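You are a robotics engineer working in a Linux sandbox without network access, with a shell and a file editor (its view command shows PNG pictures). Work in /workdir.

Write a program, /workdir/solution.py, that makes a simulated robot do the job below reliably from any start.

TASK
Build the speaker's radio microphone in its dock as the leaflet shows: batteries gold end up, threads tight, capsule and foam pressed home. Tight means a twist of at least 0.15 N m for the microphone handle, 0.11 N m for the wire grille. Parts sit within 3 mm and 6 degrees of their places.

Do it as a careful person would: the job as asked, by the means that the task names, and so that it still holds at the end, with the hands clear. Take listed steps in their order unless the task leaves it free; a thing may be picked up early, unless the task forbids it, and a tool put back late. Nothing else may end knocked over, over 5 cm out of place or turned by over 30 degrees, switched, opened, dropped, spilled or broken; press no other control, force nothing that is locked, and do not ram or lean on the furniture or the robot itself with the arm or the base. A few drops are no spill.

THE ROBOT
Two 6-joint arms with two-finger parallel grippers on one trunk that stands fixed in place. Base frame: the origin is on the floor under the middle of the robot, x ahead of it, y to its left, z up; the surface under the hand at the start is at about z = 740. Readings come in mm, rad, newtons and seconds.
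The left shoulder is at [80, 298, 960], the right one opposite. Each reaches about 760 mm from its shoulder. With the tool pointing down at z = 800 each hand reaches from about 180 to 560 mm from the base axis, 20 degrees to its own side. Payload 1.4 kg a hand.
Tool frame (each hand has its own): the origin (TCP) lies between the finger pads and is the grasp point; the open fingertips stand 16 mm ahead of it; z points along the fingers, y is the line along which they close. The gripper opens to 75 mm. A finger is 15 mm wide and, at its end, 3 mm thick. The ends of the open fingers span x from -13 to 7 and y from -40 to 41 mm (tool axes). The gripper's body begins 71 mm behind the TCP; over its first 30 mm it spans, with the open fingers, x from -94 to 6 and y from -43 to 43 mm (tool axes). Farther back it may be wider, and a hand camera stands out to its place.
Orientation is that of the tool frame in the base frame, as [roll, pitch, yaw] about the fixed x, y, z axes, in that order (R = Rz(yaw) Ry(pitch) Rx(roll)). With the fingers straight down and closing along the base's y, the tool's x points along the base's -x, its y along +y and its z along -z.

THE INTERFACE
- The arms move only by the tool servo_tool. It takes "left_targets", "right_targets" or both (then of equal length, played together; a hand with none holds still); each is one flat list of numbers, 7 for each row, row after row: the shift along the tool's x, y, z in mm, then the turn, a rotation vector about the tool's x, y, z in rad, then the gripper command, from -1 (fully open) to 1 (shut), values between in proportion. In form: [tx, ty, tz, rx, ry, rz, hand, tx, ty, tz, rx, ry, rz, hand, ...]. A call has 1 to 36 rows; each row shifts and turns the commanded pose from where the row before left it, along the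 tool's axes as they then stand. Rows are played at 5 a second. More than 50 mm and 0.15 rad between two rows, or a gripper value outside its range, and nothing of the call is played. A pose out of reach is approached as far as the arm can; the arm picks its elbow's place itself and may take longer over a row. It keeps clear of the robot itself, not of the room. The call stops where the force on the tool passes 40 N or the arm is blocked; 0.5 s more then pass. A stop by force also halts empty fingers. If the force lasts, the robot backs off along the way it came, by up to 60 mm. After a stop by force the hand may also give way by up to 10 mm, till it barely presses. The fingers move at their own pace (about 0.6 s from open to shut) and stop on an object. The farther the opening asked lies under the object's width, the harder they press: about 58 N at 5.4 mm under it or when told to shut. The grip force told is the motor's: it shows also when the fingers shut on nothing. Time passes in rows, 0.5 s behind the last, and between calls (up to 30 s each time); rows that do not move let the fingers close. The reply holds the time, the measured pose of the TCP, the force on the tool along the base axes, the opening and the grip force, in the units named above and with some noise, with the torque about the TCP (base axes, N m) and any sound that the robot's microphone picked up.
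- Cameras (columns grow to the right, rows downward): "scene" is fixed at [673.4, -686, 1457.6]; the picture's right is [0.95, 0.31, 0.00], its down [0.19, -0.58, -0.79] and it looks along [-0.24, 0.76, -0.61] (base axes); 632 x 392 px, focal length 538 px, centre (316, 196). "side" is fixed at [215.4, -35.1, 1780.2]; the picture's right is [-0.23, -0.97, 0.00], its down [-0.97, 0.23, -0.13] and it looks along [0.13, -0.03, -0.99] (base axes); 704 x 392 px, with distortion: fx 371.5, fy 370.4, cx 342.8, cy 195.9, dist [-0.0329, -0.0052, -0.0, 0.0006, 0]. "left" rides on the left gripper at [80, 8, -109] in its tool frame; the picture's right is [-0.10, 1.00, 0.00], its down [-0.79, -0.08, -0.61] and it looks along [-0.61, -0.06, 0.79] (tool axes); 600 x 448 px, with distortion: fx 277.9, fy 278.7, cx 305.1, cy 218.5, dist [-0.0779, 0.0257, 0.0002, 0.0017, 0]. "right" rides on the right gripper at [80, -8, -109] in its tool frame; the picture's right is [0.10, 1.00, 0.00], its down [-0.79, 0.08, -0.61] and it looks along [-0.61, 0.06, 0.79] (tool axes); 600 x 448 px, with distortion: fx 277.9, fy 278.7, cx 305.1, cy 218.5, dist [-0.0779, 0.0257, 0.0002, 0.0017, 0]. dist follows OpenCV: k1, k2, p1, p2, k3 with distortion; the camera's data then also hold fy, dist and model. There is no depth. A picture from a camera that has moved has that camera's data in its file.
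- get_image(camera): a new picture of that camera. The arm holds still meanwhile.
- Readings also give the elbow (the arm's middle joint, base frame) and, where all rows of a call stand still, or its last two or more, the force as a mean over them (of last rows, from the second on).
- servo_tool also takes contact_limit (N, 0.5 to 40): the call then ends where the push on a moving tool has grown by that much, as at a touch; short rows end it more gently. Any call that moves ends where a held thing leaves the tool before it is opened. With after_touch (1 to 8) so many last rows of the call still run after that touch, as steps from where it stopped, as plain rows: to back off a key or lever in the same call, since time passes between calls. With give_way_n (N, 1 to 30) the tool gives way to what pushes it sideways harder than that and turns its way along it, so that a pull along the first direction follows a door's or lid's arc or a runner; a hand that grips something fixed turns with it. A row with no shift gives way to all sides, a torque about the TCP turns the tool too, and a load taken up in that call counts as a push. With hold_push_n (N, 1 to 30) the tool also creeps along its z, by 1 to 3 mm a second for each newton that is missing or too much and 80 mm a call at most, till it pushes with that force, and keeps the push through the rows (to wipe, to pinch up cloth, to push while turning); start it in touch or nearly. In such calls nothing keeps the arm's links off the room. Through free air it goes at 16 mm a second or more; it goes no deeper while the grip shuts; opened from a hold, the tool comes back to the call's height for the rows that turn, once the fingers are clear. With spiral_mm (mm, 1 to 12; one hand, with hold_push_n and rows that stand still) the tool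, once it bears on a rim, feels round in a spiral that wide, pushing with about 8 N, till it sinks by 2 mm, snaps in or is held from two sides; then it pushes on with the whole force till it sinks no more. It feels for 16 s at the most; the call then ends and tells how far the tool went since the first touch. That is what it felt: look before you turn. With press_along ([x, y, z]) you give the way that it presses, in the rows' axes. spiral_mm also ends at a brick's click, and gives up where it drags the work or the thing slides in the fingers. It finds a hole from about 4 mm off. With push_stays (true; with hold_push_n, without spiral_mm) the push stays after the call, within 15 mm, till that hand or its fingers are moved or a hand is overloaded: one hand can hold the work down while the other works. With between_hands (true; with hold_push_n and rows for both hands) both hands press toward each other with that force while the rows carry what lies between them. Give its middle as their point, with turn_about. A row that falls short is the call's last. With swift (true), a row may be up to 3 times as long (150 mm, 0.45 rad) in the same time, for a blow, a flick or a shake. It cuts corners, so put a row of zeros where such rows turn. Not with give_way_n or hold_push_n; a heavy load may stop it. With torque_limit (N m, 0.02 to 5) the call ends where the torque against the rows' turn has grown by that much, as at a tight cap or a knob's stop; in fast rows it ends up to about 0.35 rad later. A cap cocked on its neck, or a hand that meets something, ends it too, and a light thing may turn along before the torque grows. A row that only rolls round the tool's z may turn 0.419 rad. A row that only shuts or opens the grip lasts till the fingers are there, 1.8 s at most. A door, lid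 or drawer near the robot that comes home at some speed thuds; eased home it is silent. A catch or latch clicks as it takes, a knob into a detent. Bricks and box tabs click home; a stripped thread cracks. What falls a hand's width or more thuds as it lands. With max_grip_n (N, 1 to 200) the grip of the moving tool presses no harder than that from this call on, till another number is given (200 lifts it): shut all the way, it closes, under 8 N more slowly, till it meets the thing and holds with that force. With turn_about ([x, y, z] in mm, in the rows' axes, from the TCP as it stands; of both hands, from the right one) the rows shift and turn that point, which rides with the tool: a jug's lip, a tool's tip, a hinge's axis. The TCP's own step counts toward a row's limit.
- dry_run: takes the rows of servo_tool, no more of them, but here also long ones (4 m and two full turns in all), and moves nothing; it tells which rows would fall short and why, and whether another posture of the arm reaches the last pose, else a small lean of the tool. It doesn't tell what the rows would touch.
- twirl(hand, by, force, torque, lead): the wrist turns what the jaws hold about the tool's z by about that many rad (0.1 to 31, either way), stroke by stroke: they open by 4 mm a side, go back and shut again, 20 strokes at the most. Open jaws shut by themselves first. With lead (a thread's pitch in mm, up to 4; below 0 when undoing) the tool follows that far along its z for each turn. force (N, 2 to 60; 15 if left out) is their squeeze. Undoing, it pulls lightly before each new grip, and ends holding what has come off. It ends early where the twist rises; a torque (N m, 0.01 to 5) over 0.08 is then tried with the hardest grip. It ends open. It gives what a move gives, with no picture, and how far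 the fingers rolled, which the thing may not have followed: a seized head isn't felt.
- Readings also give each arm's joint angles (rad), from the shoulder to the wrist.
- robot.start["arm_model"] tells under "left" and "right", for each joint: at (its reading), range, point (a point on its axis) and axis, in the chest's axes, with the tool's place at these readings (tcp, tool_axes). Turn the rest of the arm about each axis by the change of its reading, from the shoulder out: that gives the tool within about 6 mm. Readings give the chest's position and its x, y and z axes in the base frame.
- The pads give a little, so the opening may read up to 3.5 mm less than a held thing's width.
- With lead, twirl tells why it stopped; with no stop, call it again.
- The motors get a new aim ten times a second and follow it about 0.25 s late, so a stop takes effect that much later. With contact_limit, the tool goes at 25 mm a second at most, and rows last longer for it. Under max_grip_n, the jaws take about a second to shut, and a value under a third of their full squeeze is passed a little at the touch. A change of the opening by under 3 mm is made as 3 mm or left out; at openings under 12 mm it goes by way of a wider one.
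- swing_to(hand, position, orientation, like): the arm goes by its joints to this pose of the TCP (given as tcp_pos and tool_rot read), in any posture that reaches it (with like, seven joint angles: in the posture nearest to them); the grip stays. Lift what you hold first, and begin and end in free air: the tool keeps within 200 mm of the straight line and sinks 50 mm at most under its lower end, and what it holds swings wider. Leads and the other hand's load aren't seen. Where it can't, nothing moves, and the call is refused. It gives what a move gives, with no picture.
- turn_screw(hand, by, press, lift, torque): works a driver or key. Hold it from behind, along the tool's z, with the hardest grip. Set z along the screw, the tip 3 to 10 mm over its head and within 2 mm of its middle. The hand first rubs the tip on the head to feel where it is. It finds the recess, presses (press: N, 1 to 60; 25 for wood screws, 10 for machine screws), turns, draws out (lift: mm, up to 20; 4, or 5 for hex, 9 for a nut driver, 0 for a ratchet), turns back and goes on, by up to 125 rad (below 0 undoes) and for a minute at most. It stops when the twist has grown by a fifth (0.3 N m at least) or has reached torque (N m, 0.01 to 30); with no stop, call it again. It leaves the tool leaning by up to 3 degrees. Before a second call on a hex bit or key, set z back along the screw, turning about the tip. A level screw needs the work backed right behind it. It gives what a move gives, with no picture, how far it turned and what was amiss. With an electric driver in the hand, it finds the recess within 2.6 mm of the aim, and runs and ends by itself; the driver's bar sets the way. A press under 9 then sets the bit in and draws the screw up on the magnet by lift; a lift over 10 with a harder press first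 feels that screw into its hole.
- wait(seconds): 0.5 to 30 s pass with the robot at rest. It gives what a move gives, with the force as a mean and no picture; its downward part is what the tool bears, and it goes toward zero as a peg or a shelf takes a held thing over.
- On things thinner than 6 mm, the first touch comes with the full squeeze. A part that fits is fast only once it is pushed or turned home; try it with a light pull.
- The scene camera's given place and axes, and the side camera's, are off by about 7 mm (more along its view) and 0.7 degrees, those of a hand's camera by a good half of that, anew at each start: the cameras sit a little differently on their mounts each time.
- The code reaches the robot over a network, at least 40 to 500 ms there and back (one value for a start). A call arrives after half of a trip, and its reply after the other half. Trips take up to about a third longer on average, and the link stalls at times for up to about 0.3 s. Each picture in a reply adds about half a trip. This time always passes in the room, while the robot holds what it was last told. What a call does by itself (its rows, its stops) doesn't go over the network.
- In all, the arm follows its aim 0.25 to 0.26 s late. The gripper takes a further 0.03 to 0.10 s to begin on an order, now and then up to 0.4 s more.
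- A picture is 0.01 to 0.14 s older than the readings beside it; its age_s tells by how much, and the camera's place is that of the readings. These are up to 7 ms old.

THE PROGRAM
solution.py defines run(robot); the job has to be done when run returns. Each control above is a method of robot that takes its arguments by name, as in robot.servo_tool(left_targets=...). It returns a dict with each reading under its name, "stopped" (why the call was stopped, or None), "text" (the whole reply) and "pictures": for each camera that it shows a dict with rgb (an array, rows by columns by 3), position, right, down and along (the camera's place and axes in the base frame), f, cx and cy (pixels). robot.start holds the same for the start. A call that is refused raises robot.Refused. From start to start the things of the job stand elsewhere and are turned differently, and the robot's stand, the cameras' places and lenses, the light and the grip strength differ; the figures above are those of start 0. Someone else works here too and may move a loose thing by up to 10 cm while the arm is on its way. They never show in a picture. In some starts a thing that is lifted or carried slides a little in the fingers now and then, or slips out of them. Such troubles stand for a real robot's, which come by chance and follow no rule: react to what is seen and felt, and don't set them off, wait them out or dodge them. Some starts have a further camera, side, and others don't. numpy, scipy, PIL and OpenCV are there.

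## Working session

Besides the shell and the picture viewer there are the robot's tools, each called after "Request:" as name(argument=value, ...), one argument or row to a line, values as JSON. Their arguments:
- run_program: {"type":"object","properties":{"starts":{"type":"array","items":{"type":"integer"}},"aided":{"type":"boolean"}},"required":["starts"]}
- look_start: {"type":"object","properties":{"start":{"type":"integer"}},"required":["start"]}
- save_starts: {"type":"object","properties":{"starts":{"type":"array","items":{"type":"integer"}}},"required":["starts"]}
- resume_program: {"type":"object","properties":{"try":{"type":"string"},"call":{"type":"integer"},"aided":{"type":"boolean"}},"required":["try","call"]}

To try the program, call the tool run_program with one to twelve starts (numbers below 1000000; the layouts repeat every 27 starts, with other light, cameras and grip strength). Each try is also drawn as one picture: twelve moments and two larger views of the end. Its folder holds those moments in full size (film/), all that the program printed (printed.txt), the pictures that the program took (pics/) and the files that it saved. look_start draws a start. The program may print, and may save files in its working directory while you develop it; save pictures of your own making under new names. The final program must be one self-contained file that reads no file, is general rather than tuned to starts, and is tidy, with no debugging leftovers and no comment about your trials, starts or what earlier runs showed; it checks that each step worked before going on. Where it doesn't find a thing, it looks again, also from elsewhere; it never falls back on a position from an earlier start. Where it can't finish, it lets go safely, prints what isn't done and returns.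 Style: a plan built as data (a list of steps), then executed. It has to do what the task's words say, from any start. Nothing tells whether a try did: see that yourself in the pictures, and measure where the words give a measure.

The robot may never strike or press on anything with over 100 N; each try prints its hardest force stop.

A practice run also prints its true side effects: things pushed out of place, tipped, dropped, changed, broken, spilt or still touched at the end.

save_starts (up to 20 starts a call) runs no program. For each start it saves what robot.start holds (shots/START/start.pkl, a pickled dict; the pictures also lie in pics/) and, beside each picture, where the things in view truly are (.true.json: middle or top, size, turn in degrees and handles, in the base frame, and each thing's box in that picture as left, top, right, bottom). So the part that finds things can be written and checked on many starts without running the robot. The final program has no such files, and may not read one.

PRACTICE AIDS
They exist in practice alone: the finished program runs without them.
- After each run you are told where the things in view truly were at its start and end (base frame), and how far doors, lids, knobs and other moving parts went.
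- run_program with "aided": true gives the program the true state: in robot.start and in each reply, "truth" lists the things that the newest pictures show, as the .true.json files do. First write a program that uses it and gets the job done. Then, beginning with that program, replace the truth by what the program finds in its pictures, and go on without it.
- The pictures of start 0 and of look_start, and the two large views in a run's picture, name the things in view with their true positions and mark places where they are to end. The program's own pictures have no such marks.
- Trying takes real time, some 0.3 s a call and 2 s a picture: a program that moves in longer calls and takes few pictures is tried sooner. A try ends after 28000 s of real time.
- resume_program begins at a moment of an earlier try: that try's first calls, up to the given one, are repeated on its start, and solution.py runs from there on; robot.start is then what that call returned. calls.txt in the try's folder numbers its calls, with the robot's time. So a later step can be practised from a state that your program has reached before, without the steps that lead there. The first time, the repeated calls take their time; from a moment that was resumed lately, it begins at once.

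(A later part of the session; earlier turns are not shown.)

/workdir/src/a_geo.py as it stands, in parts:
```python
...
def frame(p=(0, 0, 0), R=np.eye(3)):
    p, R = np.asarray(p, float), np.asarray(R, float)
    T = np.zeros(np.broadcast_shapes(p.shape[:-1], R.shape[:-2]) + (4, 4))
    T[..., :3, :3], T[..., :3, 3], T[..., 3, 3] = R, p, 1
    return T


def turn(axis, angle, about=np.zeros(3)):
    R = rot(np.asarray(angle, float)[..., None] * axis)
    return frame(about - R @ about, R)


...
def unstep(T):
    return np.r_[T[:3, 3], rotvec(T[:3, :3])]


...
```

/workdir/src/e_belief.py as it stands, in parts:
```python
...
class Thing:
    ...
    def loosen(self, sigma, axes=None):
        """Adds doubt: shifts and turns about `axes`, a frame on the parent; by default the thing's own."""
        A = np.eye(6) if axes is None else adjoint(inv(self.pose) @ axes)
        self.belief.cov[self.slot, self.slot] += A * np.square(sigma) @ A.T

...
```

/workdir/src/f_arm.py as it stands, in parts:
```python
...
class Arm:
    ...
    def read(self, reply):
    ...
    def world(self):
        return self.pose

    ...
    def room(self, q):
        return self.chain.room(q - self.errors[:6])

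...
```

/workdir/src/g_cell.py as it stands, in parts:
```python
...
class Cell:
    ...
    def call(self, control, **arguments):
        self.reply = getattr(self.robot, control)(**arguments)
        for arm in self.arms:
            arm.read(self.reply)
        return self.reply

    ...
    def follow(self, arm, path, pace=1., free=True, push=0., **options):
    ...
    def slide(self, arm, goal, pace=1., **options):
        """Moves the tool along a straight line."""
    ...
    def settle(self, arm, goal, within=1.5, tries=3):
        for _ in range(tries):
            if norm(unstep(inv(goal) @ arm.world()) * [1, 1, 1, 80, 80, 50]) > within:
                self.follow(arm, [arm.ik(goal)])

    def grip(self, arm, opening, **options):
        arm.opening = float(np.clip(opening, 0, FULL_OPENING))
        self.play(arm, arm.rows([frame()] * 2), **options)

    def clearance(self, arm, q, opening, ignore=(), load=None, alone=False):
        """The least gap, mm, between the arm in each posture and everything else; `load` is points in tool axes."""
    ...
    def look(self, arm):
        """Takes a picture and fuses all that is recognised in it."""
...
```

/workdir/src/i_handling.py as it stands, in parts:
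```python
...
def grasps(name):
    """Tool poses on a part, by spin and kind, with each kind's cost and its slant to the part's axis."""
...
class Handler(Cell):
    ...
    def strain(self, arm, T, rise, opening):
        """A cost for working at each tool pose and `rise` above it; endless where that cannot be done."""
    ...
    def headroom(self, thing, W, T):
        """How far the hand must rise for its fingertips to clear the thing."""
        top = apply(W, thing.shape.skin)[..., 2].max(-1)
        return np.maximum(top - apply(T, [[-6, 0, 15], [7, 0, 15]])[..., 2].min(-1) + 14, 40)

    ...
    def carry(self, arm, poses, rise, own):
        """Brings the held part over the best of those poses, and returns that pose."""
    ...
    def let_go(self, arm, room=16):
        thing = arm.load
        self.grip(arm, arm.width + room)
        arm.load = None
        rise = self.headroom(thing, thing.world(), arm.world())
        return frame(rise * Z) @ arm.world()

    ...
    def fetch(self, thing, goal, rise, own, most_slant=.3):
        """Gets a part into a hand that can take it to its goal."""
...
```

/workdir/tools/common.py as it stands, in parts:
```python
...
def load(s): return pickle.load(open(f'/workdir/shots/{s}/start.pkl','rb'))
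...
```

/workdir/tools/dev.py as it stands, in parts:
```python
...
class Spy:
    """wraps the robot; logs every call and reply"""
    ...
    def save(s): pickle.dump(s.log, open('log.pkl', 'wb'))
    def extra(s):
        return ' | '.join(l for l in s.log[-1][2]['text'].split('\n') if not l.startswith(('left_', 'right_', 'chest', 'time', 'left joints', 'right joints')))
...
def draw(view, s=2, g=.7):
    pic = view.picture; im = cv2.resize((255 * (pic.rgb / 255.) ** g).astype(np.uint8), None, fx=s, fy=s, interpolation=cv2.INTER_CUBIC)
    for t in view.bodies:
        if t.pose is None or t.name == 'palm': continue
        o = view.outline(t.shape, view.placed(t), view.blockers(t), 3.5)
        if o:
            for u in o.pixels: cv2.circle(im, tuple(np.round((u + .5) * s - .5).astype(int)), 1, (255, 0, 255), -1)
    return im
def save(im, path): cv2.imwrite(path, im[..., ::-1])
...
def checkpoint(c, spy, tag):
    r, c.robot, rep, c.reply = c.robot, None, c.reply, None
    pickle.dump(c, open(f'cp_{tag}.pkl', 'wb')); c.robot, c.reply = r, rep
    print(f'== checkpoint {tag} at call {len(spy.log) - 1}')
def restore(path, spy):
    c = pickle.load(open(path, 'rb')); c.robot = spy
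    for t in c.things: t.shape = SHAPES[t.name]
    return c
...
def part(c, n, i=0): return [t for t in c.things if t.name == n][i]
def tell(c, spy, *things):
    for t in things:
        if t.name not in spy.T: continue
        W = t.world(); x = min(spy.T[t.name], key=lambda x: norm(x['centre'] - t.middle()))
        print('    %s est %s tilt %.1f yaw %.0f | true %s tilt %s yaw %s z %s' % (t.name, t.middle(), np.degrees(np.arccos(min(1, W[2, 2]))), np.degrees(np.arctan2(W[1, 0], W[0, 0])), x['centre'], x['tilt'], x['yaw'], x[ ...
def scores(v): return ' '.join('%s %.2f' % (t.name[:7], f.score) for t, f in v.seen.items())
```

Request:
resume_program(
  try="013_start16",
  call=115,
  aided=true,
)

```text
start 16: the program ran to its end; ended at 269 s after 60 calls; force stops 0; side effects: rm grip is still touched; picture: runs/014_start16/film.png
truly, at the start (base frame, mm): microphone dock middle [402.0, -94.0, 755.0], turned -11.0 degrees; battery barrel middle [198.0, -29.0, 778.0], turned -150.0 degrees; slim battery middle [522.0, -6.0, 765.0], turned -92.0 degrees; slim battery middle [232.0, 73.0, 765.0], turned 179.0 degrees; six-sided ring middle [446.0, 54.0, 744.0], turned 48.0 degrees; channel ring middle [412.0, -331.0, 744.0], turned 156.0 degrees; microphone handle middle [440.0, 183.0, 760.0], turned -128.0 degrees; microphone capsule middle [501.0, -88.0, 751.0], turned -113.0 degrees; wire grille middle [266.0, -120.0, 766.0], turned -41.0 degrees; foam windscreen middle [495.0, -253.0, 763.0], turned 103.0 degrees; cell holder middle [298.0, 63.0, 753.0], turned -90.0 degrees; capsule holder middle [298.0, -222.0, 748.0], turned -90.0 degrees; pizza box inner wall middle [326.0, 318.0, 741.0], turned to 0.0 degrees (shut 90.0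, open 0.0); pizza box wall top middle [326.0, 346.0, 741.0], turned to -0.0 degrees (shut 90.0, open 0.0); pizza box front wall middle [326.0, 374.0, 741.0], turned to -0.0 degrees (shut 90.0, open 0.0); pizza box left front ear middle [215.0, 374.0, 741.0], turned to -0.0 degrees (shut 90.0, open 0.0)
truly, at the end (base frame, mm): microphone dock middle [382.0, -104.0, 755.0], turned 46.0 degrees; battery barrel middle [381.0, -104.0, 788.0], turned 46.0 degrees; slim battery middle [376.0, -109.0, 813.0], turned 151.0 degrees; slim battery middle [387.0, -98.0, 813.0], turned 129.0 degrees; six-sided ring middle [446.0, 54.0, 744.0], turned 48.0 degrees; channel ring middle [412.0, -331.0, 744.0], turned 156.0 degrees; microphone handle middle [381.0, -104.0, 871.0], turned -172.0 degrees; microphone capsule middle [501.0, -88.0, 751.0], turned -113.0 degrees; wire grille middle [266.0, -120.0, 766.0], turned -41.0 degrees; foam windscreen middle [495.0, -253.0, 763.0], turned 103.0 degrees; capsule holder middle [298.0, -222.0, 748.0], turned -90.0 degrees; cell holder middle [298.0, 63.0, 753.0], turned -90.0 degrees; pizza box left side middle [215.0, 491.0, 741.0], turned to 0.0 degrees (shut 90.0, open 0.0); pizza box middle [326.0, 491.0, 741.0], turned 0.0 degrees; leaflet middle [672.0, -155.0, 873.0], turned -89.0 degrees; pizza box left front ear middle [215.0, 374.0, 741.0], turned to -0.0 degrees (shut 90.0, open 0.0)
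truly, parts that move: pizza box inner wall turns from 90 (shut) to 0 (open) degrees: 0 at the start, 0 to 0 on the way, 0 at the end; pizza box wall top turns from 90 (shut) to 0 (open) degrees: -0 at the start, -0 to -0 on the way, -0 at the end; pizza box front wall turns from 90 (shut) to 0 (open) degrees: -0 at the start, -0 to -0 on the way, -0 at the end; pizza box left front ear turns from 90 (shut) to 0 (open) degrees: -0 at the start, -0 to -0 on the way, -0 at the end; pizza box left side turns from 90 (shut) to 0 (open) degrees: 0 at the start, 0 to 0 on the way, 0 at the end; pizza box left back ear turns from 90 (shut) to 0 (open) degrees: 0 at the start, 0 to 0 on the way, 0 at the end; pizza box right front ear turns from 90 (shut) to 0 (open) degrees: -0 at the start, -0 to -0 on the way, -0 at the end
```

```bash
cd /workdir && cat $(ls -d runs/* | tail -1)/out.txt; tail -3 runs/013_start16/calls.txt
```

```text
set down left [-65.8   0.1  -0.2   2.2  -0.    2.2] [541.9 155.1 759.2] [-1.  0.  0.]
    handle est [437.5 183.6 806.5] tilt 89.7 yaw 104 | true [438.0, 183.0, 806.0] tilt 90 yaw -63.0 z [786.0, 826.0]
handle 0.68 six-sid 0.83 capsule 0.78
    handle est [490.5 157.4 759.2] tilt 89.9 yaw -180 | true [491.0, 158.0, 760.0] tilt 89 yaw 86.0 z [737.0, 782.0]
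set down right [-59.5   2.2  42.6  -2.6   0.4  -1.5] [ 309.6 -324.9  740. ] [0. 0. 1.]
    handle est [491.  154.2 797.8] tilt 89.3 yaw -127 | true [492.0, 156.0, 797.0] tilt 89 yaw 88.0 z [774.0, 820.0]
handle 0.67 dock 0.72 foam 0.87 channel 0.89
    handle est [ 308.7 -325.8  792.4] tilt 0.1 yaw -60 | true [308.0, -325.0, 792.0] tilt 0 yaw 127.0 z [740.0, 845.0]
right 38.3 [-0.8 -0.4 66.9  0.4  3.1  0. ]
handle 0.67 cell ho 0.83 dock 0.62 barrel 0.65 battery 0.68 foam 0.91 capsule 0.72 six-sid 0.90 channel 0.89
    handle est [ 383.6 -106.4  931.6] tilt 0.4 yaw 1 | true [384.0, -105.0, 932.0] tilt 1 yaw -172.0 z [879.0, 984.0]
    barrel est [ 381.9 -105.1  787.7] tilt 0.2 yaw 46 | true [382.0, -103.0, 787.0] tilt 0 yaw 46.0 z [749.0, 826.0]
handle 0.63 cell ho 0.80 dock 0.60 barrel 0.62 capsule 0.70 foam 0.91 six-sid 0.89 channel 0.90
    handle est [ 382.3 -106.4  896.2] tilt 0.2 yaw 1 | true [383.0, -105.0, 896.0] tilt 1 yaw -172.0 z [843.0, 949.0]
    barrel est [ 381.9 -105.1  787.7] tilt 0.2 yaw 46 | true [382.0, -103.0, 787.0] tilt 0 yaw 46.0 z [749.0, 826.0]
== checkpoint handle_over at call 52
22 [ 0.1 -0.3 -0.  -0.  -0.   0.1] 19.3 [-0.8  0.1 -0.9] stops so far: 1, the hardest at 40 N
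16 [ 0.6 -0.9 -0.  -0.  -0.   0.1] 14.8 [-0.2 -0.3 -1. ] stops so far: 1, the hardest at 40 N
12 [ 0.1 -0.5 -0.  -0.  -0.   0.1] 10.4 [-0.5  0.1 -2. ] stops so far: 1, the hardest at 40 N
8 [ 0.2 -0.2  0.  -0.  -0.   0.1] 9.5 [0.2 0.4 3. ] stops so far: 1, the hardest at 40 N
4 [-0.   0.9  0.  -0.5  0.   0.1] 9.1 [ 0.6 -1.1  4.6] stops so far: 1, the hardest at 40 N
0 [-0.1  0.9  0.  -0.5  0.   0.1] 8.9 [ 0.2 -0.2  4.7] stops so far: 1, the hardest at 40 N
-4 [-0.1  1.1  0.  -0.6  0.   0.2] 8.5 [ 2.3 -0.1 10. ] stops so far: 1, the hardest at 40 N
handle 0.60 cell ho 0.78 dock 0.64 barrel 0.18 capsule 0.65 foam 0.92 six-sid 0.90 channel 0.89
    handle est [ 382.1 -103.   877.8] tilt 0.9 yaw 1 | true [383.0, -102.0, 878.0] tilt 1 yaw -172.0 z [825.0, 931.0]
    barrel est [ 381.9 -105.1  787.7] tilt 0.2 yaw 46 | true [382.0, -102.0, 788.0] tilt 4 yaw 46.0 z [748.0, 828.0]
[{'name': 'microphone handle', 'centre': [383.0, -102.0, 878.0], 'size': [40.0, 40.0, 105.0], 'yaw': -172.0, 'tilt': 1, 'foot_top_z': [825.0, 931.0]}]
== checkpoint handle_on at call 60
113 170.6 s servo_tool
114 172.2 s servo_tool
115 172.4 s get_image
```

```bash
cd /workdir && python3 - <<'E'
p='tools/dev.py'; s=open(p).read()
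s=s.replace("""    r, c.robot, rep, c.reply = c.robot, None, c.reply, None
""","""    r, c.robot, rep, c.reply = c.robot, None, c.reply, None; c.calls = len(spy.log) - 1 + spy.__dict__.get('base', 0)
""").replace("at call {len(spy.log) - 1}","at call {c.calls}")
s=s.replace("def restore(path, spy):\n    c = pickle.load(open(path, 'rb')); c.robot = spy\n","def restore(path, spy, calls=None):\n    c = pickle.load(open(path, 'rb')); c.robot = spy; spy.base = calls or c.calls; c.reply = spy.start\n")
s+='''
def tr(spy, *names): return ' '.join('%s %s z%s t%s y%.0f' % (n[:4], x['centre'][:2], x['foot_top_z'][0], x['tilt'], x['yaw']) for n in names for x in spy.T.get(n, []))
'''
open(p,'w').write(s)
E
cat > solution.py <<'E'
exec(open('/workdir/tools/dev.py').read())
def run(robot):
    sys.stdout=open('out.txt','w',buffering=1)
    spy=Spy(robot); c=restore('/workdir/runs/014_start16/cp_handle_on.pkl',spy,175); c.__class__=Builder
    try:
        dock,barrel,b=part(c,'dock'),part(c,'barrel'),part(c,'handle'); a=c.arms[1]
        def show(tag): print(tag,'q6 %.2f z %.1f'%(a.q[5],a.world()[2,3]),a.force,'tq %.3f'%c.reply['right_ft_torque'][2],tr(spy,'handle','barrel','dock'))
        c.call('wait',seconds=2); show('wait')
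        print([l for l in c.reply['text'].split('\n') if 'allow' in l])
        def on_axis(T):
            H=T@b.pose; return frame((barrel.world()[:3,3]-H[:3,3])*[1,1,0])@T
        c.follow(a,[a.ik(on_axis(a.world()))],free=False,push=3); show('centre')
        for i in range(12):
            T=turn(Z,-.3,b.world()[:3,3])@a.world(); q=a.ik(on_axis(T))
            if a.room(q)<.05: break
            c.follow(a,[q],free=False,push=3); show(i); 
            if 'sound' in c.reply['text']: print(spy.extra())
        v=c.look(a); print(scores(v)); save(draw(v),f'vb.png')
        checkpoint(c,spy,'turned')
        for k in range(3):
            r=c.call('twirl',hand='right',by=6.3,force=40,torque=.22,lead=1.5); show('twirl'); print(spy.extra())
    finally: spy.save()
E
```

```text
(no output)
```

Request:
resume_program(
  try="014_start16",
  call=175,
  aided=true,
)

```text
start 16: the program ran to its end; ended at 361 s after 10 calls; force stops 0; side effects: none; picture: runs/015_start16/film.png
truly, at the start (base frame, mm): microphone dock middle [402.0, -94.0, 755.0], turned -11.0 degrees; battery barrel middle [198.0, -29.0, 778.0], turned -150.0 degrees; slim battery middle [522.0, -6.0, 765.0], turned -92.0 degrees; slim battery middle [232.0, 73.0, 765.0], turned 179.0 degrees; six-sided ring middle [446.0, 54.0, 744.0], turned 48.0 degrees; channel ring middle [412.0, -331.0, 744.0], turned 156.0 degrees; microphone handle middle [440.0, 183.0, 760.0], turned -128.0 degrees; microphone capsule middle [501.0, -88.0, 751.0], turned -113.0 degrees; wire grille middle [266.0, -120.0, 766.0], turned -41.0 degrees; foam windscreen middle [495.0, -253.0, 763.0], turned 103.0 degrees; cell holder middle [298.0, 63.0, 753.0], turned -90.0 degrees;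 capsule holder middle [298.0, -222.0, 748.0], turned -90.0 degrees; pizza box inner wall middle [326.0, 318.0, 741.0], turned to 0.0 degrees (shut 90.0, open 0.0); pizza box wall top middle [326.0, 346.0, 741.0], turned to -0.0 degrees (shut 90.0, open 0.0); pizza box front wall middle [326.0, 374.0, 741.0], turned to -0.0 degrees (shut 90.0, open 0.0); pizza box left front ear middle [215.0, 374.0, 741.0], turned to -0.0 degrees (shut 90.0, open 0.0)
truly, at the end (base frame, mm): microphone dock middle [371.0, -103.0, 755.0], turned 27.0 degrees; battery barrel middle [371.0, -103.0, 787.0], turned 26.0 degrees; slim battery middle [364.0, -106.0, 813.0], turned 131.0 degrees; slim battery middle [379.0, -100.0, 813.0], turned 109.0 degrees; six-sided ring middle [446.0, 54.0, 744.0], turned 48.0 degrees; channel ring middle [412.0, -331.0, 744.0], turned 156.0 degrees; microphone handle middle [371.0, -103.0, 867.0], turned 163.0 degrees; microphone capsule middle [501.0, -88.0, 751.0], turned -113.0 degrees; wire grille middle [266.0, -120.0, 766.0], turned -41.0 degrees; foam windscreen middle [495.0, -253.0, 763.0], turned 103.0 degrees; capsule holder middle [298.0, -222.0, 748.0], turned -90.0 degrees; cell holder middle [298.0, 63.0, 753.0], turned -90.0 degrees; pizza box left side middle [215.0, 491.0, 741.0], turned to 0.0 degrees (shut 90.0, open 0.0); leaflet middle [672.0, -155.0, 873.0], turned -89.0 degrees; pizza box middle [326.0, 491.0, 741.0], turned 0.0 degrees; pizza box left front ear middle [215.0, 374.0, 741.0], turned to -0.0 degrees (shut 90.0, open 0.0)
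truly, parts that move: pizza box inner wall turns from 90 (shut) to 0 (open) degrees: 0 at the start, 0 to 0 on the way, 0 at the end; pizza box wall top turns from 90 (shut) to 0 (open) degrees: -0 at the start, -0 to -0 on the way, -0 at the end; pizza box front wall turns from 90 (shut) to 0 (open) degrees: -0 at the start, -0 to -0 on the way, -0 at the end; pizza box left front ear turns from 90 (shut) to 0 (open) degrees: -0 at the start, -0 to -0 on the way, -0 at the end; pizza box left side turns from 90 (shut) to 0 (open) degrees: 0 at the start, 0 to 0 on the way, 0 at the end; pizza box left back ear turns from 90 (shut) to 0 (open) degrees: 0 at the start, 0 to 0 on the way, 0 at the end; pizza box right front ear turns from 90 (shut) to 0 (open) degrees: -0 at the start, -0 to -0 on the way, -0 at the end
```

```bash
cd /workdir && cat $(ls -d runs/* | tail -1)/out.txt
```

```text
wait q6 0.72 z 885.7 [-0.9 -0.2  3.6] tq 0.000 hand [381.0, -104.0] z819.0 t0 y-172 barr [381.0, -104.0] z749.0 t0 y46 dock [382.0, -104.0] z740.0 t0 y46
[]
centre q6 0.71 z 885.7 [-0.7  1.   3. ] tq -0.040 hand [381.0, -104.0] z819.0 t1 y-172 barr [381.0, -104.0] z749.0 t0 y46 dock [382.0, -104.0] z740.0 t0 y46
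0 q6 0.99 z 885.7 [1.2 1.5 2.7] tq 0.010 hand [382.0, -104.0] z818.0 t0 y171 barr [382.0, -104.0] z749.0 t0 y44 dock [382.0, -104.0] z740.0 t0 y46
1 q6 1.28 z 885.6 [1.8 2.2 2. ] tq -0.010 hand [381.0, -104.0] z818.0 t0 y154 barr [382.0, -104.0] z749.0 t0 y44 dock [382.0, -104.0] z740.0 t0 y46
2 q6 1.57 z 885.5 [2.1 1.7 2.4] tq 0.020 hand [381.0, -104.0] z818.0 t1 y137 barr [381.0, -104.0] z749.0 t1 y44 dock [382.0, -104.0] z740.0 t0 y46
3 q6 1.88 z 885.4 [1.2 0.1 2.9] tq 0.040 hand [381.0, -104.0] z818.0 t1 y120 barr [381.0, -104.0] z749.0 t1 y44 dock [382.0, -104.0] z740.0 t0 y46
handle 0.61 dock 0.63 barrel 0.55 grille 0.16 capsule 0.80 capsule 0.66
== checkpoint turned at call 182
twirl q6 -1.05 z 875.2 [-0.2 -0.5 -0.8] tq 0.020 hand [382.0, -103.0] z816.0 t0 y124 barr [382.0, -103.0] z749.0 t0 y45 dock [382.0, -104.0] z740.0 t0 y46
stops so far: 1, the hardest at 40 N | fingers rolled: 6.301 | strokes: 4
   [9] stopped: the twist at the wrist rose to the torque asked for
twirl q6 0.06 z 872.9 [ 1.1 -1.  -0.4] tq 0.010 hand [375.0, -102.0] z815.0 t0 y177 barr [375.0, -102.0] z749.0 t0 y32 dock [375.0, -102.0] z740.0 t0 y34
stops so far: 1, the hardest at 40 N | fingers rolled: 5.236 | strokes: 4 | stopped: the twist at the wrist rose to the torque asked for
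   [10] stopped: the twist at the wrist rose to the torque asked for
twirl q6 0.27 z 875.7 [-0.3 -0.8 -0.5] tq -0.030 hand [371.0, -103.0] z815.0 t0 y163 barr [371.0, -103.0] z749.0 t0 y26 dock [371.0, -103.0] z740.0 t0 y27
stops so far: 1, the hardest at 40 N | fingers rolled: 0.105 | strokes: 2 | stopped: the twist at the wrist rose to the torque asked for
```

```bash
cd /workdir && cat > solution.py <<'E'
exec(open('/workdir/tools/dev.py').read())
def run(robot):
    sys.stdout=open('out.txt','w',buffering=1)
    spy=Spy(robot); c=restore('/workdir/runs/015_start16/cp_turned.pkl',spy); c.__class__=Builder
    try:
        dock,barrel,b=part(c,'dock'),part(c,'barrel'),part(c,'handle'); a=c.arms[1]
        def show(tag):
            rel=(spy.T['handle'][0]['yaw']-spy.T['barrel'][0]['yaw'])%360
            print(tag,'q6 %.2f z %.1f'%(a.q[5],a.world()[2,3]),a.force,'tq %.3f'%c.reply['right_ft_torque'][2],'rel',rel,tr(spy,'handle','dock'),spy.extra()[38:])
        c.follow(a,[a.q],free=False); show('rest')
        axis=barrel.world()[:3,3].copy(); T0=a.world().copy(); T0[:2,3]+=(axis-b.world()[:3,3])[:2]
        def at(ang): return turn(Z,-ang,axis)@T0
        now=0
        def go(ang,push=0,free=False,pace=1):
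            nonlocal now
            path=a.ik(np.array([at(x) for x in np.linspace(now,ang,int(abs(ang-now)/.13)+2)[1:]])); now=ang
            if a.room(path).min()<0: print('room',a.room(path).min())
            return c.follow(a,path,pace,free=free,push=push)
        for k in range(3):
            c.grip(a,48); go(-3.4,free=True); show('back'); c.grip(a,0,max_grip_n=58); go(0,3); show('fwd')
        c.grip(a,48); go(-3.4,free=True); c.grip(a,0,max_grip_n=58); show('back')
        checkpoint(c,spy,'near')
        for i in range(34):
            go(now+(.15 if i<5 else .06),14); show(i)
    finally: spy.save()
E
```

```text
(no output)
```

Request:
resume_program(
  try="015_start16",
  call=182,
  aided=true,
)

```text
start 16: the program ran to its end; ended at 370 s after 50 calls; force stops 0; side effects: rm grip is still touched; picture: runs/016_start16/film.png
truly, at the start (base frame, mm): microphone dock middle [402.0, -94.0, 755.0], turned -11.0 degrees; battery barrel middle [198.0, -29.0, 778.0], turned -150.0 degrees; slim battery middle [522.0, -6.0, 765.0], turned -92.0 degrees; slim battery middle [232.0, 73.0, 765.0], turned 179.0 degrees; six-sided ring middle [446.0, 54.0, 744.0], turned 48.0 degrees; channel ring middle [412.0, -331.0, 744.0], turned 156.0 degrees; microphone handle middle [440.0, 183.0, 760.0], turned -128.0 degrees; microphone capsule middle [501.0, -88.0, 751.0], turned -113.0 degrees; wire grille middle [266.0, -120.0, 766.0], turned -41.0 degrees; foam windscreen middle [495.0, -253.0, 763.0], turned 103.0 degrees; cell holder middle [298.0, 63.0, 753.0], turned -90.0 degrees; capsule holder middle [298.0, -222.0, 748.0], turned -90.0 degrees; pizza box inner wall middle [326.0, 318.0, 741.0], turned to 0.0 degrees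 (shut 90.0, open 0.0); pizza box wall top middle [326.0, 346.0, 741.0], turned to -0.0 degrees (shut 90.0, open 0.0); pizza box front wall middle [326.0, 374.0, 741.0], turned to -0.0 degrees (shut 90.0, open 0.0); pizza box left front ear middle [215.0, 374.0, 741.0], turned to -0.0 degrees (shut 90.0, open 0.0)
truly, at the end (base frame, mm): microphone dock middle [380.0, -104.0, 755.0], turned 28.0 degrees; battery barrel middle [380.0, -104.0, 787.0], turned 24.0 degrees; six-sided ring middle [446.0, 54.0, 744.0], turned 48.0 degrees; channel ring middle [412.0, -331.0, 744.0], turned 156.0 degrees; microphone handle middle [380.0, -104.0, 867.0], turned 121.0 degrees; microphone capsule middle [501.0, -88.0, 751.0], turned -113.0 degrees; wire grille middle [266.0, -120.0, 766.0], turned -41.0 degrees; foam windscreen middle [495.0, -253.0, 763.0], turned 103.0 degrees; capsule holder middle [298.0, -222.0, 748.0], turned -90.0 degrees; cell holder middle [298.0, 63.0, 753.0], turned -90.0 degrees; pizza box left side middle [215.0, 491.0, 741.0], turned to 0.0 degrees (shut 90.0, open 0.0); pizza box middle [326.0, 491.0, 741.0], turned 0.0 degrees; leaflet middle [672.0, -155.0, 873.0], turned -89.0 degrees; pizza box left front ear middle [215.0, 374.0, 741.0], turned to -0.0 degrees (shut 90.0, open 0.0); pizza box left back ear middle [215.0, 607.0, 741.0], turned to 0.0 degrees (shut 90.0, open 0.0); pizza box front wall middle [326.0, 374.0, 741.0], turned to -0.0 degrees (shut 90.0, open 0.0)
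truly, parts that move: pizza box inner wall turns from 90 (shut) to 0 (open) degrees: 0 at the start, 0 to 0 on the way, 0 at the end; pizza box wall top turns from 90 (shut) to 0 (open) degrees: -0 at the start, -0 to -0 on the way, -0 at the end; pizza box front wall turns from 90 (shut) to 0 (open) degrees: -0 at the start, -0 to -0 on the way, -0 at the end; pizza box left front ear turns from 90 (shut) to 0 (open) degrees: -0 at the start, -0 to -0 on the way, -0 at the end; pizza box left side turns from 90 (shut) to 0 (open) degrees: 0 at the start, 0 to 0 on the way, 0 at the end; pizza box left back ear turns from 90 (shut) to 0 (open) degrees: 0 at the start, 0 to 0 on the way, 0 at the end
```

```bash
cd /workdir && cat $(ls -d runs/* | tail -1)/out.txt
```

```text
rest q6 1.88 z 885.6 [ 0.7  0.4 -0.8] tq 0.000 rel 76.0 hand [381.0, -104.0] z818.0 t1 y120 dock [382.0, -104.0] z740.0 t0 y46 
back q6 -1.30 z 887.3 [ 0.7  1.4 -0.2] tq -0.010 rel 76.0 hand [382.0, -104.0] z818.0 t0 y120 dock [382.0, -104.0] z740.0 t0 y46 
fwd q6 1.88 z 886.1 [2.  1.2 2.2] tq 0.020 rel 241.0 hand [381.0, -104.0] z817.0 t0 y-75 dock [382.0, -104.0] z740.0 t0 y46 
back q6 -1.29 z 885.3 [ 1.8  0.7 -0.4] tq 0.000 rel 241.0 hand [382.0, -104.0] z817.0 t0 y-75 dock [382.0, -104.0] z740.0 t0 y46 
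fwd q6 1.88 z 884.0 [1.6 0.6 1.7] tq 0.010 rel 47.0 hand [382.0, -103.0] z816.0 t0 y91 dock [382.0, -104.0] z740.0 t0 y46 
back q6 -1.30 z 885.7 [1.4 1.3 0.3] tq -0.010 rel 46.0 hand [382.0, -103.0] z816.0 t0 y91 dock [382.0, -104.0] z740.0 t0 y46 
fwd q6 1.88 z 884.0 [2.4 2.  1.5] tq 0.060 rel 213.0 hand [382.0, -104.0] z815.0 t0 y-103 dock [382.0, -104.0] z740.0 t0 y46 
back q6 -1.29 z 885.3 [ 0.4 -0.2 -0.2] tq -0.010 rel 213.0 hand [382.0, -103.0] z815.0 t0 y-103 dock [382.0, -104.0] z740.0 t0 y46 
== checkpoint near at call 198
0 q6 -1.16 z 883.5 [-0.5 -1.  14.6] tq 0.030 rel 206.0 hand [381.0, -103.0] z815.0 t0 y-110 dock [382.0, -104.0] z740.0 t0 y46 
1 q6 -1.02 z 883.4 [-0.8 -0.3 12.7] tq 0.030 rel 197.0 hand [381.0, -103.0] z815.0 t0 y-119 dock [382.0, -104.0] z740.0 t0 y46 
2 q6 -0.88 z 883.3 [-1.  -0.7 13.4] tq 0.040 rel 189.0 hand [381.0, -103.0] z815.0 t0 y-127 dock [382.0, -104.0] z740.0 t0 y46 
3 q6 -0.75 z 883.3 [-1.5  0.2 13.1] tq 0.050 rel 180.0 hand [381.0, -103.0] z815.0 t0 y-136 dock [382.0, -104.0] z740.0 t0 y46 
4 q6 -0.61 z 883.2 [-0.2 -0.6 14.4] tq 0.010 rel 171.0 hand [381.0, -103.0] z815.0 t0 y-145 dock [382.0, -104.0] z740.0 t0 y46 
5 q6 -0.55 z 883.5 [-0.6 -0.7  9.4] tq 0.000 rel 168.0 hand [381.0, -103.0] z815.0 t0 y-148 dock [382.0, -104.0] z740.0 t0 y46 
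6 q6 -0.50 z 883.6 [-0.9 -1.4  9.5] tq 0.040 rel 165.0 hand [381.0, -103.0] z815.0 t0 y-151 dock [382.0, -104.0] z740.0 t0 y46 
7 q6 -0.44 z 883.2 [-0.7 -2.1 12.7] tq 0.050 rel 161.0 hand [381.0, -103.0] z815.0 t0 y-155 dock [382.0, -104.0] z740.0 t0 y46 
8 q6 -0.39 z 883.2 [-0.5 -1.8 13.2] tq 0.020 rel 158.0 hand [381.0, -103.0] z815.0 t0 y-158 dock [382.0, -104.0] z740.0 t0 y46 
9 q6 -0.34 z 883.2 [-0.1 -0.8 14.1] tq 0.070 rel 154.0 hand [381.0, -104.0] z815.0 t0 y-162 dock [382.0, -104.0] z740.0 t0 y46 
10 q6 -0.28 z 883.2 [-1.5 -1.  13.2] tq 0.040 rel 151.0 hand [381.0, -103.0] z815.0 t0 y-165 dock [382.0, -104.0] z740.0 t0 y46 
11 q6 -0.24 z 883.2 [ 0.2  0.4 13.2] tq 0.080 rel 148.0 hand [381.0, -104.0] z815.0 t0 y-168 dock [382.0, -104.0] z740.0 t0 y46 
12 q6 -0.19 z 883.0 [ 0.2  0.3 14.9] tq 0.170 rel 146.0 hand [381.0, -103.0] z815.0 t0 y-171 dock [382.0, -104.0] z740.0 t0 y46 
13 q6 -0.14 z 883.5 [ 1.2  0.4 12.3] tq 0.220 rel 143.0 hand [381.0, -104.0] z815.0 t0 y-174 dock [382.0, -104.0] z740.0 t0 y46 
14 q6 -0.09 z 883.5 [ 1.5  0.5 12.5] tq 0.220 rel 140.0 hand [381.0, -103.0] z815.0 t0 y-177 dock [382.0, -104.0] z740.0 t0 y46 
15 q6 -0.04 z 883.4 [ 0.3 -1.1 10.1] tq 0.240 rel 136.0 hand [381.0, -103.0] z815.0 t0 y179 dock [382.0, -104.0] z740.0 t0 y46 
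16 q6 0.01 z 883.4 [ 0.5 -0.4 10.3] tq 0.300 rel 133.0 hand [381.0, -103.0] z815.0 t0 y176 dock [382.0, -104.0] z740.0 t0 y46 
17 q6 0.06 z 883.4 [ 1.6  0.5 10.6] tq 0.360 rel 130.0 hand [381.0, -103.0] z814.0 t0 y173 dock [382.0, -104.0] z740.0 t0 y46 
18 q6 0.10 z 883.4 [ 1.5  0.1 11.5] tq 0.430 rel 128.0 hand [381.0, -104.0] z814.0 t0 y170 dock [382.0, -104.0] z740.0 t0 y45 
19 q6 0.15 z 883.4 [-0.3 -0.6 10.2] tq 0.470 rel 125.0 hand [381.0, -103.0] z814.0 t0 y167 dock [382.0, -104.0] z740.0 t0 y45 
20 q6 0.20 z 883.4 [ 0.5 -0.5 12.1] tq 0.500 rel 122.0 hand [381.0, -103.0] z814.0 t0 y164 dock [382.0, -104.0] z740.0 t0 y45 
21 q6 0.25 z 883.4 [ 1.9  1.  12.9] tq 0.500 rel 119.0 hand [381.0, -104.0] z814.0 t0 y161 dock [382.0, -104.0] z740.0 t0 y45 
22 q6 0.30 z 883.3 [ 1.2 -1.3 12.4] tq 0.520 rel 116.0 hand [381.0, -103.0] z814.0 t0 y158 dock [382.0, -104.0] z740.0 t0 y45 
23 q6 0.35 z 883.3 [ 2.   0.3 13.3] tq 0.680 rel 113.0 hand [381.0, -103.0] z814.0 t0 y155 dock [382.0, -104.0] z740.0 t0 y45 
24 q6 0.40 z 883.3 [ 0.8  0.  12.3] tq 0.670 rel 110.0 hand [381.0, -104.0] z814.0 t0 y152 dock [382.0, -104.0] z740.0 t0 y45 
25 q6 0.46 z 883.3 [ 0.6  0.  12.6] tq 0.650 rel 109.0 hand [381.0, -103.0] z814.0 t0 y149 dock [381.0, -103.0] z740.0 t0 y44 
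26 q6 0.51 z 883.3 [ 0.7  0.2 11.5] tq 0.640 rel 106.0 hand [380.0, -103.0] z814.0 t0 y145 dock [381.0, -103.0] z740.0 t0 y43 
27 q6 0.57 z 883.2 [ 0.4  0.1 11.6] tq 0.620 rel 104.0 hand [380.0, -103.0] z814.0 t0 y141 dock [380.0, -103.0] z740.0 t0 y41 
28 q6 0.63 z 883.4 [ 1.9  0.7 11.6] tq 0.730 rel 102.0 hand [380.0, -103.0] z814.0 t0 y138 dock [380.0, -102.0] z740.0 t0 y39 
29 q6 0.68 z 883.4 [ 2.   0.4 12.5] tq 0.760 rel 101.0 hand [379.0, -102.0] z814.0 t0 y135 dock [379.0, -102.0] z740.0 t0 y37 
30 q6 0.74 z 883.1 [ 0.   0.4 10.4] tq 0.650 rel 100.0 hand [379.0, -102.0] z814.0 t0 y131 dock [379.0, -102.0] z740.0 t0 y35 
31 q6 0.79 z 883.2 [ 0.9 -0.9 11.7] tq 0.680 rel 99.0 hand [379.0, -102.0] z814.0 t0 y128 dock [379.0, -102.0] z740.0 t0 y33 
32 q6 0.84 z 883.1 [ 1.2  2.  14.4] tq 0.780 rel 98.0 hand [379.0, -102.0] z814.0 t0 y125 dock [379.0, -102.0] z740.0 t0 y31 
33 q6 0.91 z 883.2 [ 0.8  0.4 10. ] tq 0.680 rel 97.0 hand [380.0, -104.0] z814.0 t0 y121 dock [380.0, -104.0] z740.0 t0 y28 
```

```bash
cd /workdir
cat > src/j_mating.py <<'E'
# ---------------------------------------------------------------- joining parts

Seat = namedtuple('Seat', 'host height depth')
SEATS = {
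    'barrel': Seat('dock', 9.5, 20.3), 'battery': Seat('barrel', 39, 38), 'handle': Seat('barrel', 66, 23),
    'six-sided ring': Seat('handle', 78.1, 26.6), 'channel ring': Seat('handle', 86.1, 18.6),
    'capsule': Seat('handle', 96.7, 8), 'grille': Seat('handle', 93.9, 32), 'foam': Seat('grille', 10, 40),
}


class Builder(Handler):
    def stack(self):
        dock = self.things[0]
        return [t for t in self.things if t is dock or isinstance(t.parent, Thing)]

    def bring(self, thing, host, seat):
        depth = SEATS[thing.name].depth
        up, rise = frame(max(depth - 25, 0) * Z), min(depth, 25) + 18
        arm = self.fetch(thing, host.world() @ up @ seat, rise, self.stack())
        spins = SPINS[::12] if thing.name == 'barrel' else SPINS
        pose = self.carry(arm, host.world() @ up @ seat @ spins, rise, self.stack())
        return arm, inv(host.world() @ up) @ pose
E
cat > solution.py <<'E'
exec(open('/workdir/tools/dev.py').read())
def run(robot):
    sys.stdout=open('out.txt','w',buffering=1)
    spy=Spy(robot); c=restore('/workdir/runs/016_start16/cp_near.pkl',spy); c.__class__=Builder
    try:
        dock,barrel,handle=part(c,'dock'),part(c,'barrel'),part(c,'handle'); a=c.arms[1]
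        axis=barrel.world()[:3,3].copy()
        for i in range(30):
            c.follow(a,[a.ik(turn(Z,-.1,axis)@a.world())],free=False,push=12)
            if c.reply['right_ft_torque'][2]>.32: break
        c.follow(a,[a.q],free=False)
        up=c.let_go(a); handle.put(barrel,frame(66*Z),[.3,.3,1,.01,.01,.02]); dock.loosen([1,1,0,0,0,.02]); barrel.loosen([.3,.3,0,.01,.01,.02]); c.slide(a,up,.5); v=c.look(a); print(scores(v),handle.pose[:3,3]); tell(c,spy,handle)
        sd=c.set_down
        def set_down(arm,pose):
            b=arm.load; print('set down',arm.name,unstep(arm.load.pose),pose[:3,3],pose[:3,2]); tell(c,spy,b); v=sd(arm,pose); print(scores(v)); tell(c,spy,b); return v
        for n in ('six-sided ring','channel ring','capsule'):
            b=part(c,n); S=SEATS[n]; c.set_down=set_down
            a,seat=c.bring(b,handle,frame([0,0,S.height])); print(n,a.name,a.width,unstep(b.pose)); del c.set_down
            def at(h): return handle.world()@frame(h*Z)@seat@inv(b.pose)
            def show(h): print(h,(a.world()-at(0))[:3,3],a.force,tr(spy,n,'handle'),spy.extra()[38:])
            v=c.look(a); print(scores(v))
            c.slide(a,at(S.depth+5),.3); c.settle(a,at(S.depth+5),1.2); v=c.look(a); print(scores(v)); tell(c,spy,b,handle); save(draw(v),f'v{n[:3]}a.png')
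            checkpoint(c,spy,n[:3]+'_over')
            for h in np.r_[S.depth,S.depth-5,np.linspace(S.depth-9,-4,3)]:
                c.slide(a,at(h),.1,free=False); show(round(h))
            v=c.look(a); print(scores(v)); tell(c,spy,b,handle); save(draw(v),f'v{n[:3]}b.png')
            if n=='capsule': checkpoint(c,spy,'capsule_in'); break
            up=c.let_go(a); b.put(handle,seat,[.4,.4,1.5,.01,.01,.05]); c.slide(a,up,.5); v=c.look(a); print(scores(v)); tell(c,spy,b,handle); print(b.pose[:3,3])
    finally: spy.save()
E
```

```text
(no output)
```

Request:
resume_program(
  try="016_start16",
  call=198,
  aided=true,
)

```text
start 16: the program crashed; ended at 422 s after 66 calls; force stops 0; side effects: none; picture: runs/017_start16/film.png
truly, at the start (base frame, mm): microphone dock middle [402.0, -94.0, 755.0], turned -11.0 degrees; battery barrel middle [198.0, -29.0, 778.0], turned -150.0 degrees; slim battery middle [522.0, -6.0, 765.0], turned -92.0 degrees; slim battery middle [232.0, 73.0, 765.0], turned 179.0 degrees; six-sided ring middle [446.0, 54.0, 744.0], turned 48.0 degrees; channel ring middle [412.0, -331.0, 744.0], turned 156.0 degrees; microphone handle middle [440.0, 183.0, 760.0], turned -128.0 degrees; microphone capsule middle [501.0, -88.0, 751.0], turned -113.0 degrees; wire grille middle [266.0, -120.0, 766.0], turned -41.0 degrees; foam windscreen middle [495.0, -253.0, 763.0], turned 103.0 degrees; cell holder middle [298.0, 63.0, 753.0], turned -90.0 degrees; capsule holder middle [298.0, -222.0, 748.0], turned -90.0 degrees; pizza box inner wall middle [326.0, 318.0, 741.0], turned to 0.0 degrees (shut 90.0, open 0.0); pizza box wall top middle [326.0, 346.0, 741.0], turned to -0.0 degrees (shut 90.0, open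 0.0); pizza box front wall middle [326.0, 374.0, 741.0], turned to -0.0 degrees (shut 90.0, open 0.0); pizza box left front ear middle [215.0, 374.0, 741.0], turned to -0.0 degrees (shut 90.0, open 0.0)
truly, at the end (base frame, mm): microphone dock middle [382.0, -104.0, 755.0], turned 45.0 degrees; battery barrel middle [382.0, -103.0, 787.0], turned 45.0 degrees; six-sided ring middle [382.0, -103.0, 897.0], turned -19.0 degrees; channel ring middle [382.0, -104.0, 906.0], turned 106.0 degrees; microphone handle middle [382.0, -103.0, 867.0], turned 177.0 degrees; microphone capsule middle [501.0, -88.0, 751.0], turned -113.0 degrees; wire grille middle [266.0, -120.0, 766.0], turned -41.0 degrees; foam windscreen middle [495.0, -253.0, 763.0], turned 103.0 degrees; capsule holder middle [298.0, -222.0, 748.0], turned -90.0 degrees; pizza box left side middle [215.0, 491.0, 741.0], turned to 0.0 degrees (shut 90.0, open 0.0); cell holder middle [298.0, 63.0, 753.0], turned -90.0 degrees; pizza box middle [326.0, 491.0, 741.0], turned 0.0 degrees; pizza box left front ear middle [215.0, 374.0, 741.0], turned to -0.0 degrees (shut 90.0, open 0.0); pizza box left back ear middle [215.0, 607.0, 741.0], turned to 0.0 degrees (shut 90.0, open 0.0); pizza box front wall middle [326.0, 374.0, 741.0], turned to -0.0 degrees (shut 90.0, open 0.0); pizza box back wall middle [326.0, 608.0, 741.0], turned to -0.0 degrees (shut 90.0, open 0.0)
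truly, parts that move: pizza box inner wall turns from 90 (shut) to 0 (open) degrees: 0 at the start, 0 to 0 on the way, 0 at the end; pizza box wall top turns from 90 (shut) to 0 (open) degrees: -0 at the start, -0 to -0 on the way, -0 at the end; pizza box front wall turns from 90 (shut) to 0 (open) degrees: -0 at the start, -0 to -0 on the way, -0 at the end; pizza box left front ear turns from 90 (shut) to 0 (open) degrees: -0 at the start, -0 to -0 on the way, -0 at the end; pizza box left side turns from 90 (shut) to 0 (open) degrees: 0 at the start, 0 to 0 on the way, 0 at the end; pizza box left back ear turns from 90 (shut) to 0 (open) degrees: 0 at the start, 0 to 0 on the way, 0 at the end; pizza box back wall turns from 90 (shut) to 0 (open) degrees: -0 at the start, -0 to -0 on the way, -0 at the end
Traceback (most recent call last):
  File "solution.py", line 18, in run
    a,seat=c.bring(b,handle,frame([0,0,S.height])); print(n,a.name,a.width,unstep(b.pose)); del c.set_down
           ~~~~~~~^^^^^^^^^^^^^^^^^^^^^^^^^^^^^^^^
  File "/workdir/src/j_mating.py", line 19, in bring
    arm = self.fetch(thing, host.world() @ up @ seat, rise, self.stack())
  File "/workdir/src/i_handling.py", line 207, in fetch
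    arm, grasp, stop = self.choose(thing, goal, rise, own, most_slant)
                       ~~~~~~~~~~~^^^^^^^^^^^^^^^^^^^^^^^^^^^^^^^^^^^^
  File "/workdir/src/i_handling.py", line 141, in choose
    raise Setback(f'no hand can take the {thing.name}')
mic.Setback: no hand can take the capsule
```

```bash
cd /workdir && cat $(ls -d runs/* | tail -1)/out.txt
```

```text
handle 0.77 cell ho 0.73 dock 0.58 barrel 0.85 foam 0.91 six-sid 0.89 channel 0.76 capsule 0.65 [-0.   0.  65.8]
    handle est [ 381.3 -105.3  867.3] tilt 0.5 yaw 46 | true [382.0, -103.0, 867.0] tilt 0 yaw 176.0 z [815.0, 920.0]
six-sided ring right 24.2 [ 2.5  0.  18.2 -2.2  2.2 -0. ]
handle 0.72 cell ho 0.69 dock 0.62 six-sid 0.21 barrel 0.83 grille 0.17 capsule 0.78
handle 0.77 cell ho 0.76 dock 0.62 six-sid 0.19 barrel 0.78 grille 0.17 capsule 0.74
    six-sided ring est [ 380.7 -104.9  928.4] tilt 0.6 yaw -13 | true [380.0, -102.0, 928.0] tilt 1 yaw -14.0 z [923.0, 933.0]
    handle est [ 381.8 -105.3  866.9] tilt 0.3 yaw 47 | true [382.0, -103.0, 867.0] tilt 0 yaw 176.0 z [815.0, 920.0]
== checkpoint six_over at call 232
27 [ 1.1 -0.7 27.6] [1.  0.9 2.8] six- [382.0, -103.0] z919.0 t0 y-14 hand [382.0, -104.0] z815.0 t0 y176 
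22 [ 0.1 -0.7 27.5] [1.4 1.2 6.4] six- [382.0, -104.0] z919.0 t0 y-14 hand [381.0, -104.0] z814.0 t0 y176 
18 [-0.  -1.2 27.3] [2.2 1.3 8.5] six- [382.0, -104.0] z919.0 t1 y-14 hand [381.0, -104.0] z814.0 t1 y176 
7 [-0.  -0.2 26.8] [ 1.3  2.5 12.3] six- [382.0, -103.0] z919.0 t1 y-14 hand [381.0, -104.0] z814.0 t0 y176 
-4 [-0.4  0.1 26.2] [ 0.4  1.6 15.6] six- [382.0, -103.0] z919.0 t1 y-14 hand [381.0, -104.0] z814.0 t0 y176 
handle 0.80 cell ho 0.66 dock 0.64 six-sid 0.18 barrel 0.77 grille 0.20 capsule 0.71
    six-sided ring est [ 382.5 -105.5  923.4] tilt 2.9 yaw -13 | true [382.0, -103.0, 924.0] tilt 1 yaw -14.0 z [919.0, 929.0]
    handle est [ 381.8 -105.3  867.1] tilt 0.3 yaw 47 | true [382.0, -104.0, 867.0] tilt 0 yaw 176.0 z [814.0, 920.0]
   [42] stopped: stopped in row 4 (right hand): the held thing left the tool; the commanded pose is now the measured one
handle 0.57 cell ho 0.73 dock 0.63 barrel 0.80 six-sid 0.19 grille 0.19 capsule 0.68
    six-sided ring est [ 381.8 -105.5  896.9] tilt 0.3 yaw -13 | true [381.0, -103.0, 939.0] tilt 6 yaw -14.0 z [931.0, 947.0]
    handle est [ 381.9 -105.4  867.1] tilt 0.3 yaw 47 | true [382.0, -103.0, 867.0] tilt 0 yaw 177.0 z [815.0, 920.0]
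[ 0.   0.  78.1]
channel ring right 39.2 [-0.8  0.  18.3  3.   0.8  0. ]
handle 0.57 dock 0.58 barrel 0.47 channel 0.91 six-sid 0.51 grille 0.15 foam 0.95 capsule 0.77 capsule 0.75
handle 0.62 dock 0.62 barrel 0.46 six-sid 0.23 channel 0.90 grille 0.17 foam 0.94 capsule 0.81 capsule 0.82
    channel ring est [ 381.3 -105.7  929.2] tilt 0.7 yaw 106 | true [381.0, -104.0, 929.0] tilt 1 yaw 106.0 z [924.0, 934.0]
    handle est [ 381.9 -105.2  866.8] tilt 0.3 yaw 46 | true [382.0, -103.0, 867.0] tilt 0 yaw 177.0 z [815.0, 920.0]
== checkpoint cha_over at call 255
19 [ 0.3  0.3 20.9] [ 1.6 -0.3  0.3] chan [382.0, -105.0] z920.0 t1 y106 hand [382.0, -103.0] z815.0 t0 y177 
14 [-0.2  0.5 13.8] [0.1 0.8 0.7] chan [382.0, -104.0] z913.0 t2 y106 hand [382.0, -104.0] z815.0 t0 y177 
10 [-0.3  0.3  9.6] [ 0.1 -0.2  0.1] chan [382.0, -104.0] z909.0 t2 y106 hand [382.0, -104.0] z815.0 t0 y177 
3 [0.5 0.1 2.4] [0.3 0.4 1.1] chan [382.0, -104.0] z902.0 t2 y106 hand [382.0, -104.0] z815.0 t0 y177 
-4 [-0.   0.8  1.2] [1.4 0.2 5.8] chan [382.0, -104.0] z901.0 t0 y106 hand [382.0, -104.0] z815.0 t0 y177 
handle 0.57 dock 0.62 six-sid 0.22 barrel 0.52 channel 0.71 grille 0.15 foam 0.94 capsule 0.81 capsule 0.62
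    channel ring est [ 381.9 -105.5  906. ] tilt 0.4 yaw 106 | true [382.0, -104.0, 906.0] tilt 0 yaw 106.0 z [901.0, 911.0]
    handle est [ 381.9 -105.   866.4] tilt 0.3 yaw 46 | true [382.0, -104.0, 867.0] tilt 0 yaw 177.0 z [815.0, 920.0]
handle 0.60 dock 0.57 barrel 0.48 six-sid 0.18 grille 0.14 foam 0.93 capsule 0.76 capsule 0.64
    channel ring est [ 381.8 -105.1  904.1] tilt 0.3 yaw 106 | true [382.0, -104.0, 906.0] tilt 0 yaw 106.0 z [902.0, 911.0]
    handle est [ 381.9 -105.   866.4] tilt 0.3 yaw 46 | true [382.0, -103.0, 867.0] tilt 0 yaw 177.0 z [815.0, 920.0]
[ 0.   0.  86.1]
```

```bash
cd /workdir && cat > /tmp/t.py <<'E'
exec(open('/workdir/tools/dev.py').read())
c=pickle.load(open('/workdir/runs/017_start16/cp_cha_over.pkl','rb'))
for a in c.arms: a.load=None
part(c,'channel ring').pose=None
t=part(c,'capsule'); W=t.world(); print(W, c.low,c.high)
G,gc,sl=grasps('capsule'); T=W@G
for op in (44,32):
  for a in c.arms:
    lift=c.headroom(t,W,T); s=c.strain(a,T,lift,op); i=np.isfinite(s); print(op,a.name,i.sum())
    if i.any():
        g=np.min([c.clearance(a,np.nan_to_num(a.ik(frame(sh*lift[i][:,None]*Z)@T[i])),op,[t],None,True) for sh in (0,1)],0); k=np.argsort(-g)[:5]; print(g[k],s[i][k],T[i][k][:,:3,2]*100)
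E
python3 /tmp/t.py
```

```text
[[  -0.    -0.9    0.4  495. ]
 [  -0.     0.4    0.9 -103.4]
 [  -1.     0.    -0.   751.2]
 [   0.     0.     0.     1. ]] [ 179.6 -349.9] [528.6 184.9]
44 left 12
[11.7 11.7 10.7 10.2  9.6] [0.1 0.1 0.1 0.1 0.1] [[ 23.6 -10.7 -96.6]
 [ 23.6 -10.7 -96.6]
 [ 12.5 -34.1 -93.2]
 [ 33.1  13.4 -93.4]
 [ 12.5 -34.1 -93.2]]
44 right 21
[8.9 7.7 7.7 7.5 7.4] [0.3 0.6 0.6 0.6 0.2] [[ -0.8  54.4 -83.9]
 [ 28.   64.6 -71. ]
 [ 28.   64.6 -71. ]
 [ 28.   64.6 -71. ]
 [-12.8  33.3 -93.4]]
32 left 18
[14.8 14.8 13.8 13.3 12.1] [0.1 0.1 0.1 0.1 0.3] [[ 23.6 -10.7 -96.6]
 [ 23.6 -10.7 -96.6]
 [ 12.5 -34.1 -93.2]
 [ 33.1  13.4 -93.4]
 [  0.5 -55.1 -83.4]]
32 right 25
[12.  11.4  8.6  8.2  7.7] [0.3 0.2 0.4 0.3 0.6] [[ -0.8  54.4 -83.9]
 [-12.8  33.3 -93.4]
 [-12.8  33.3 -93.4]
 [ -0.8  54.4 -83.9]
 [ 28.   64.6 -71. ]]
```

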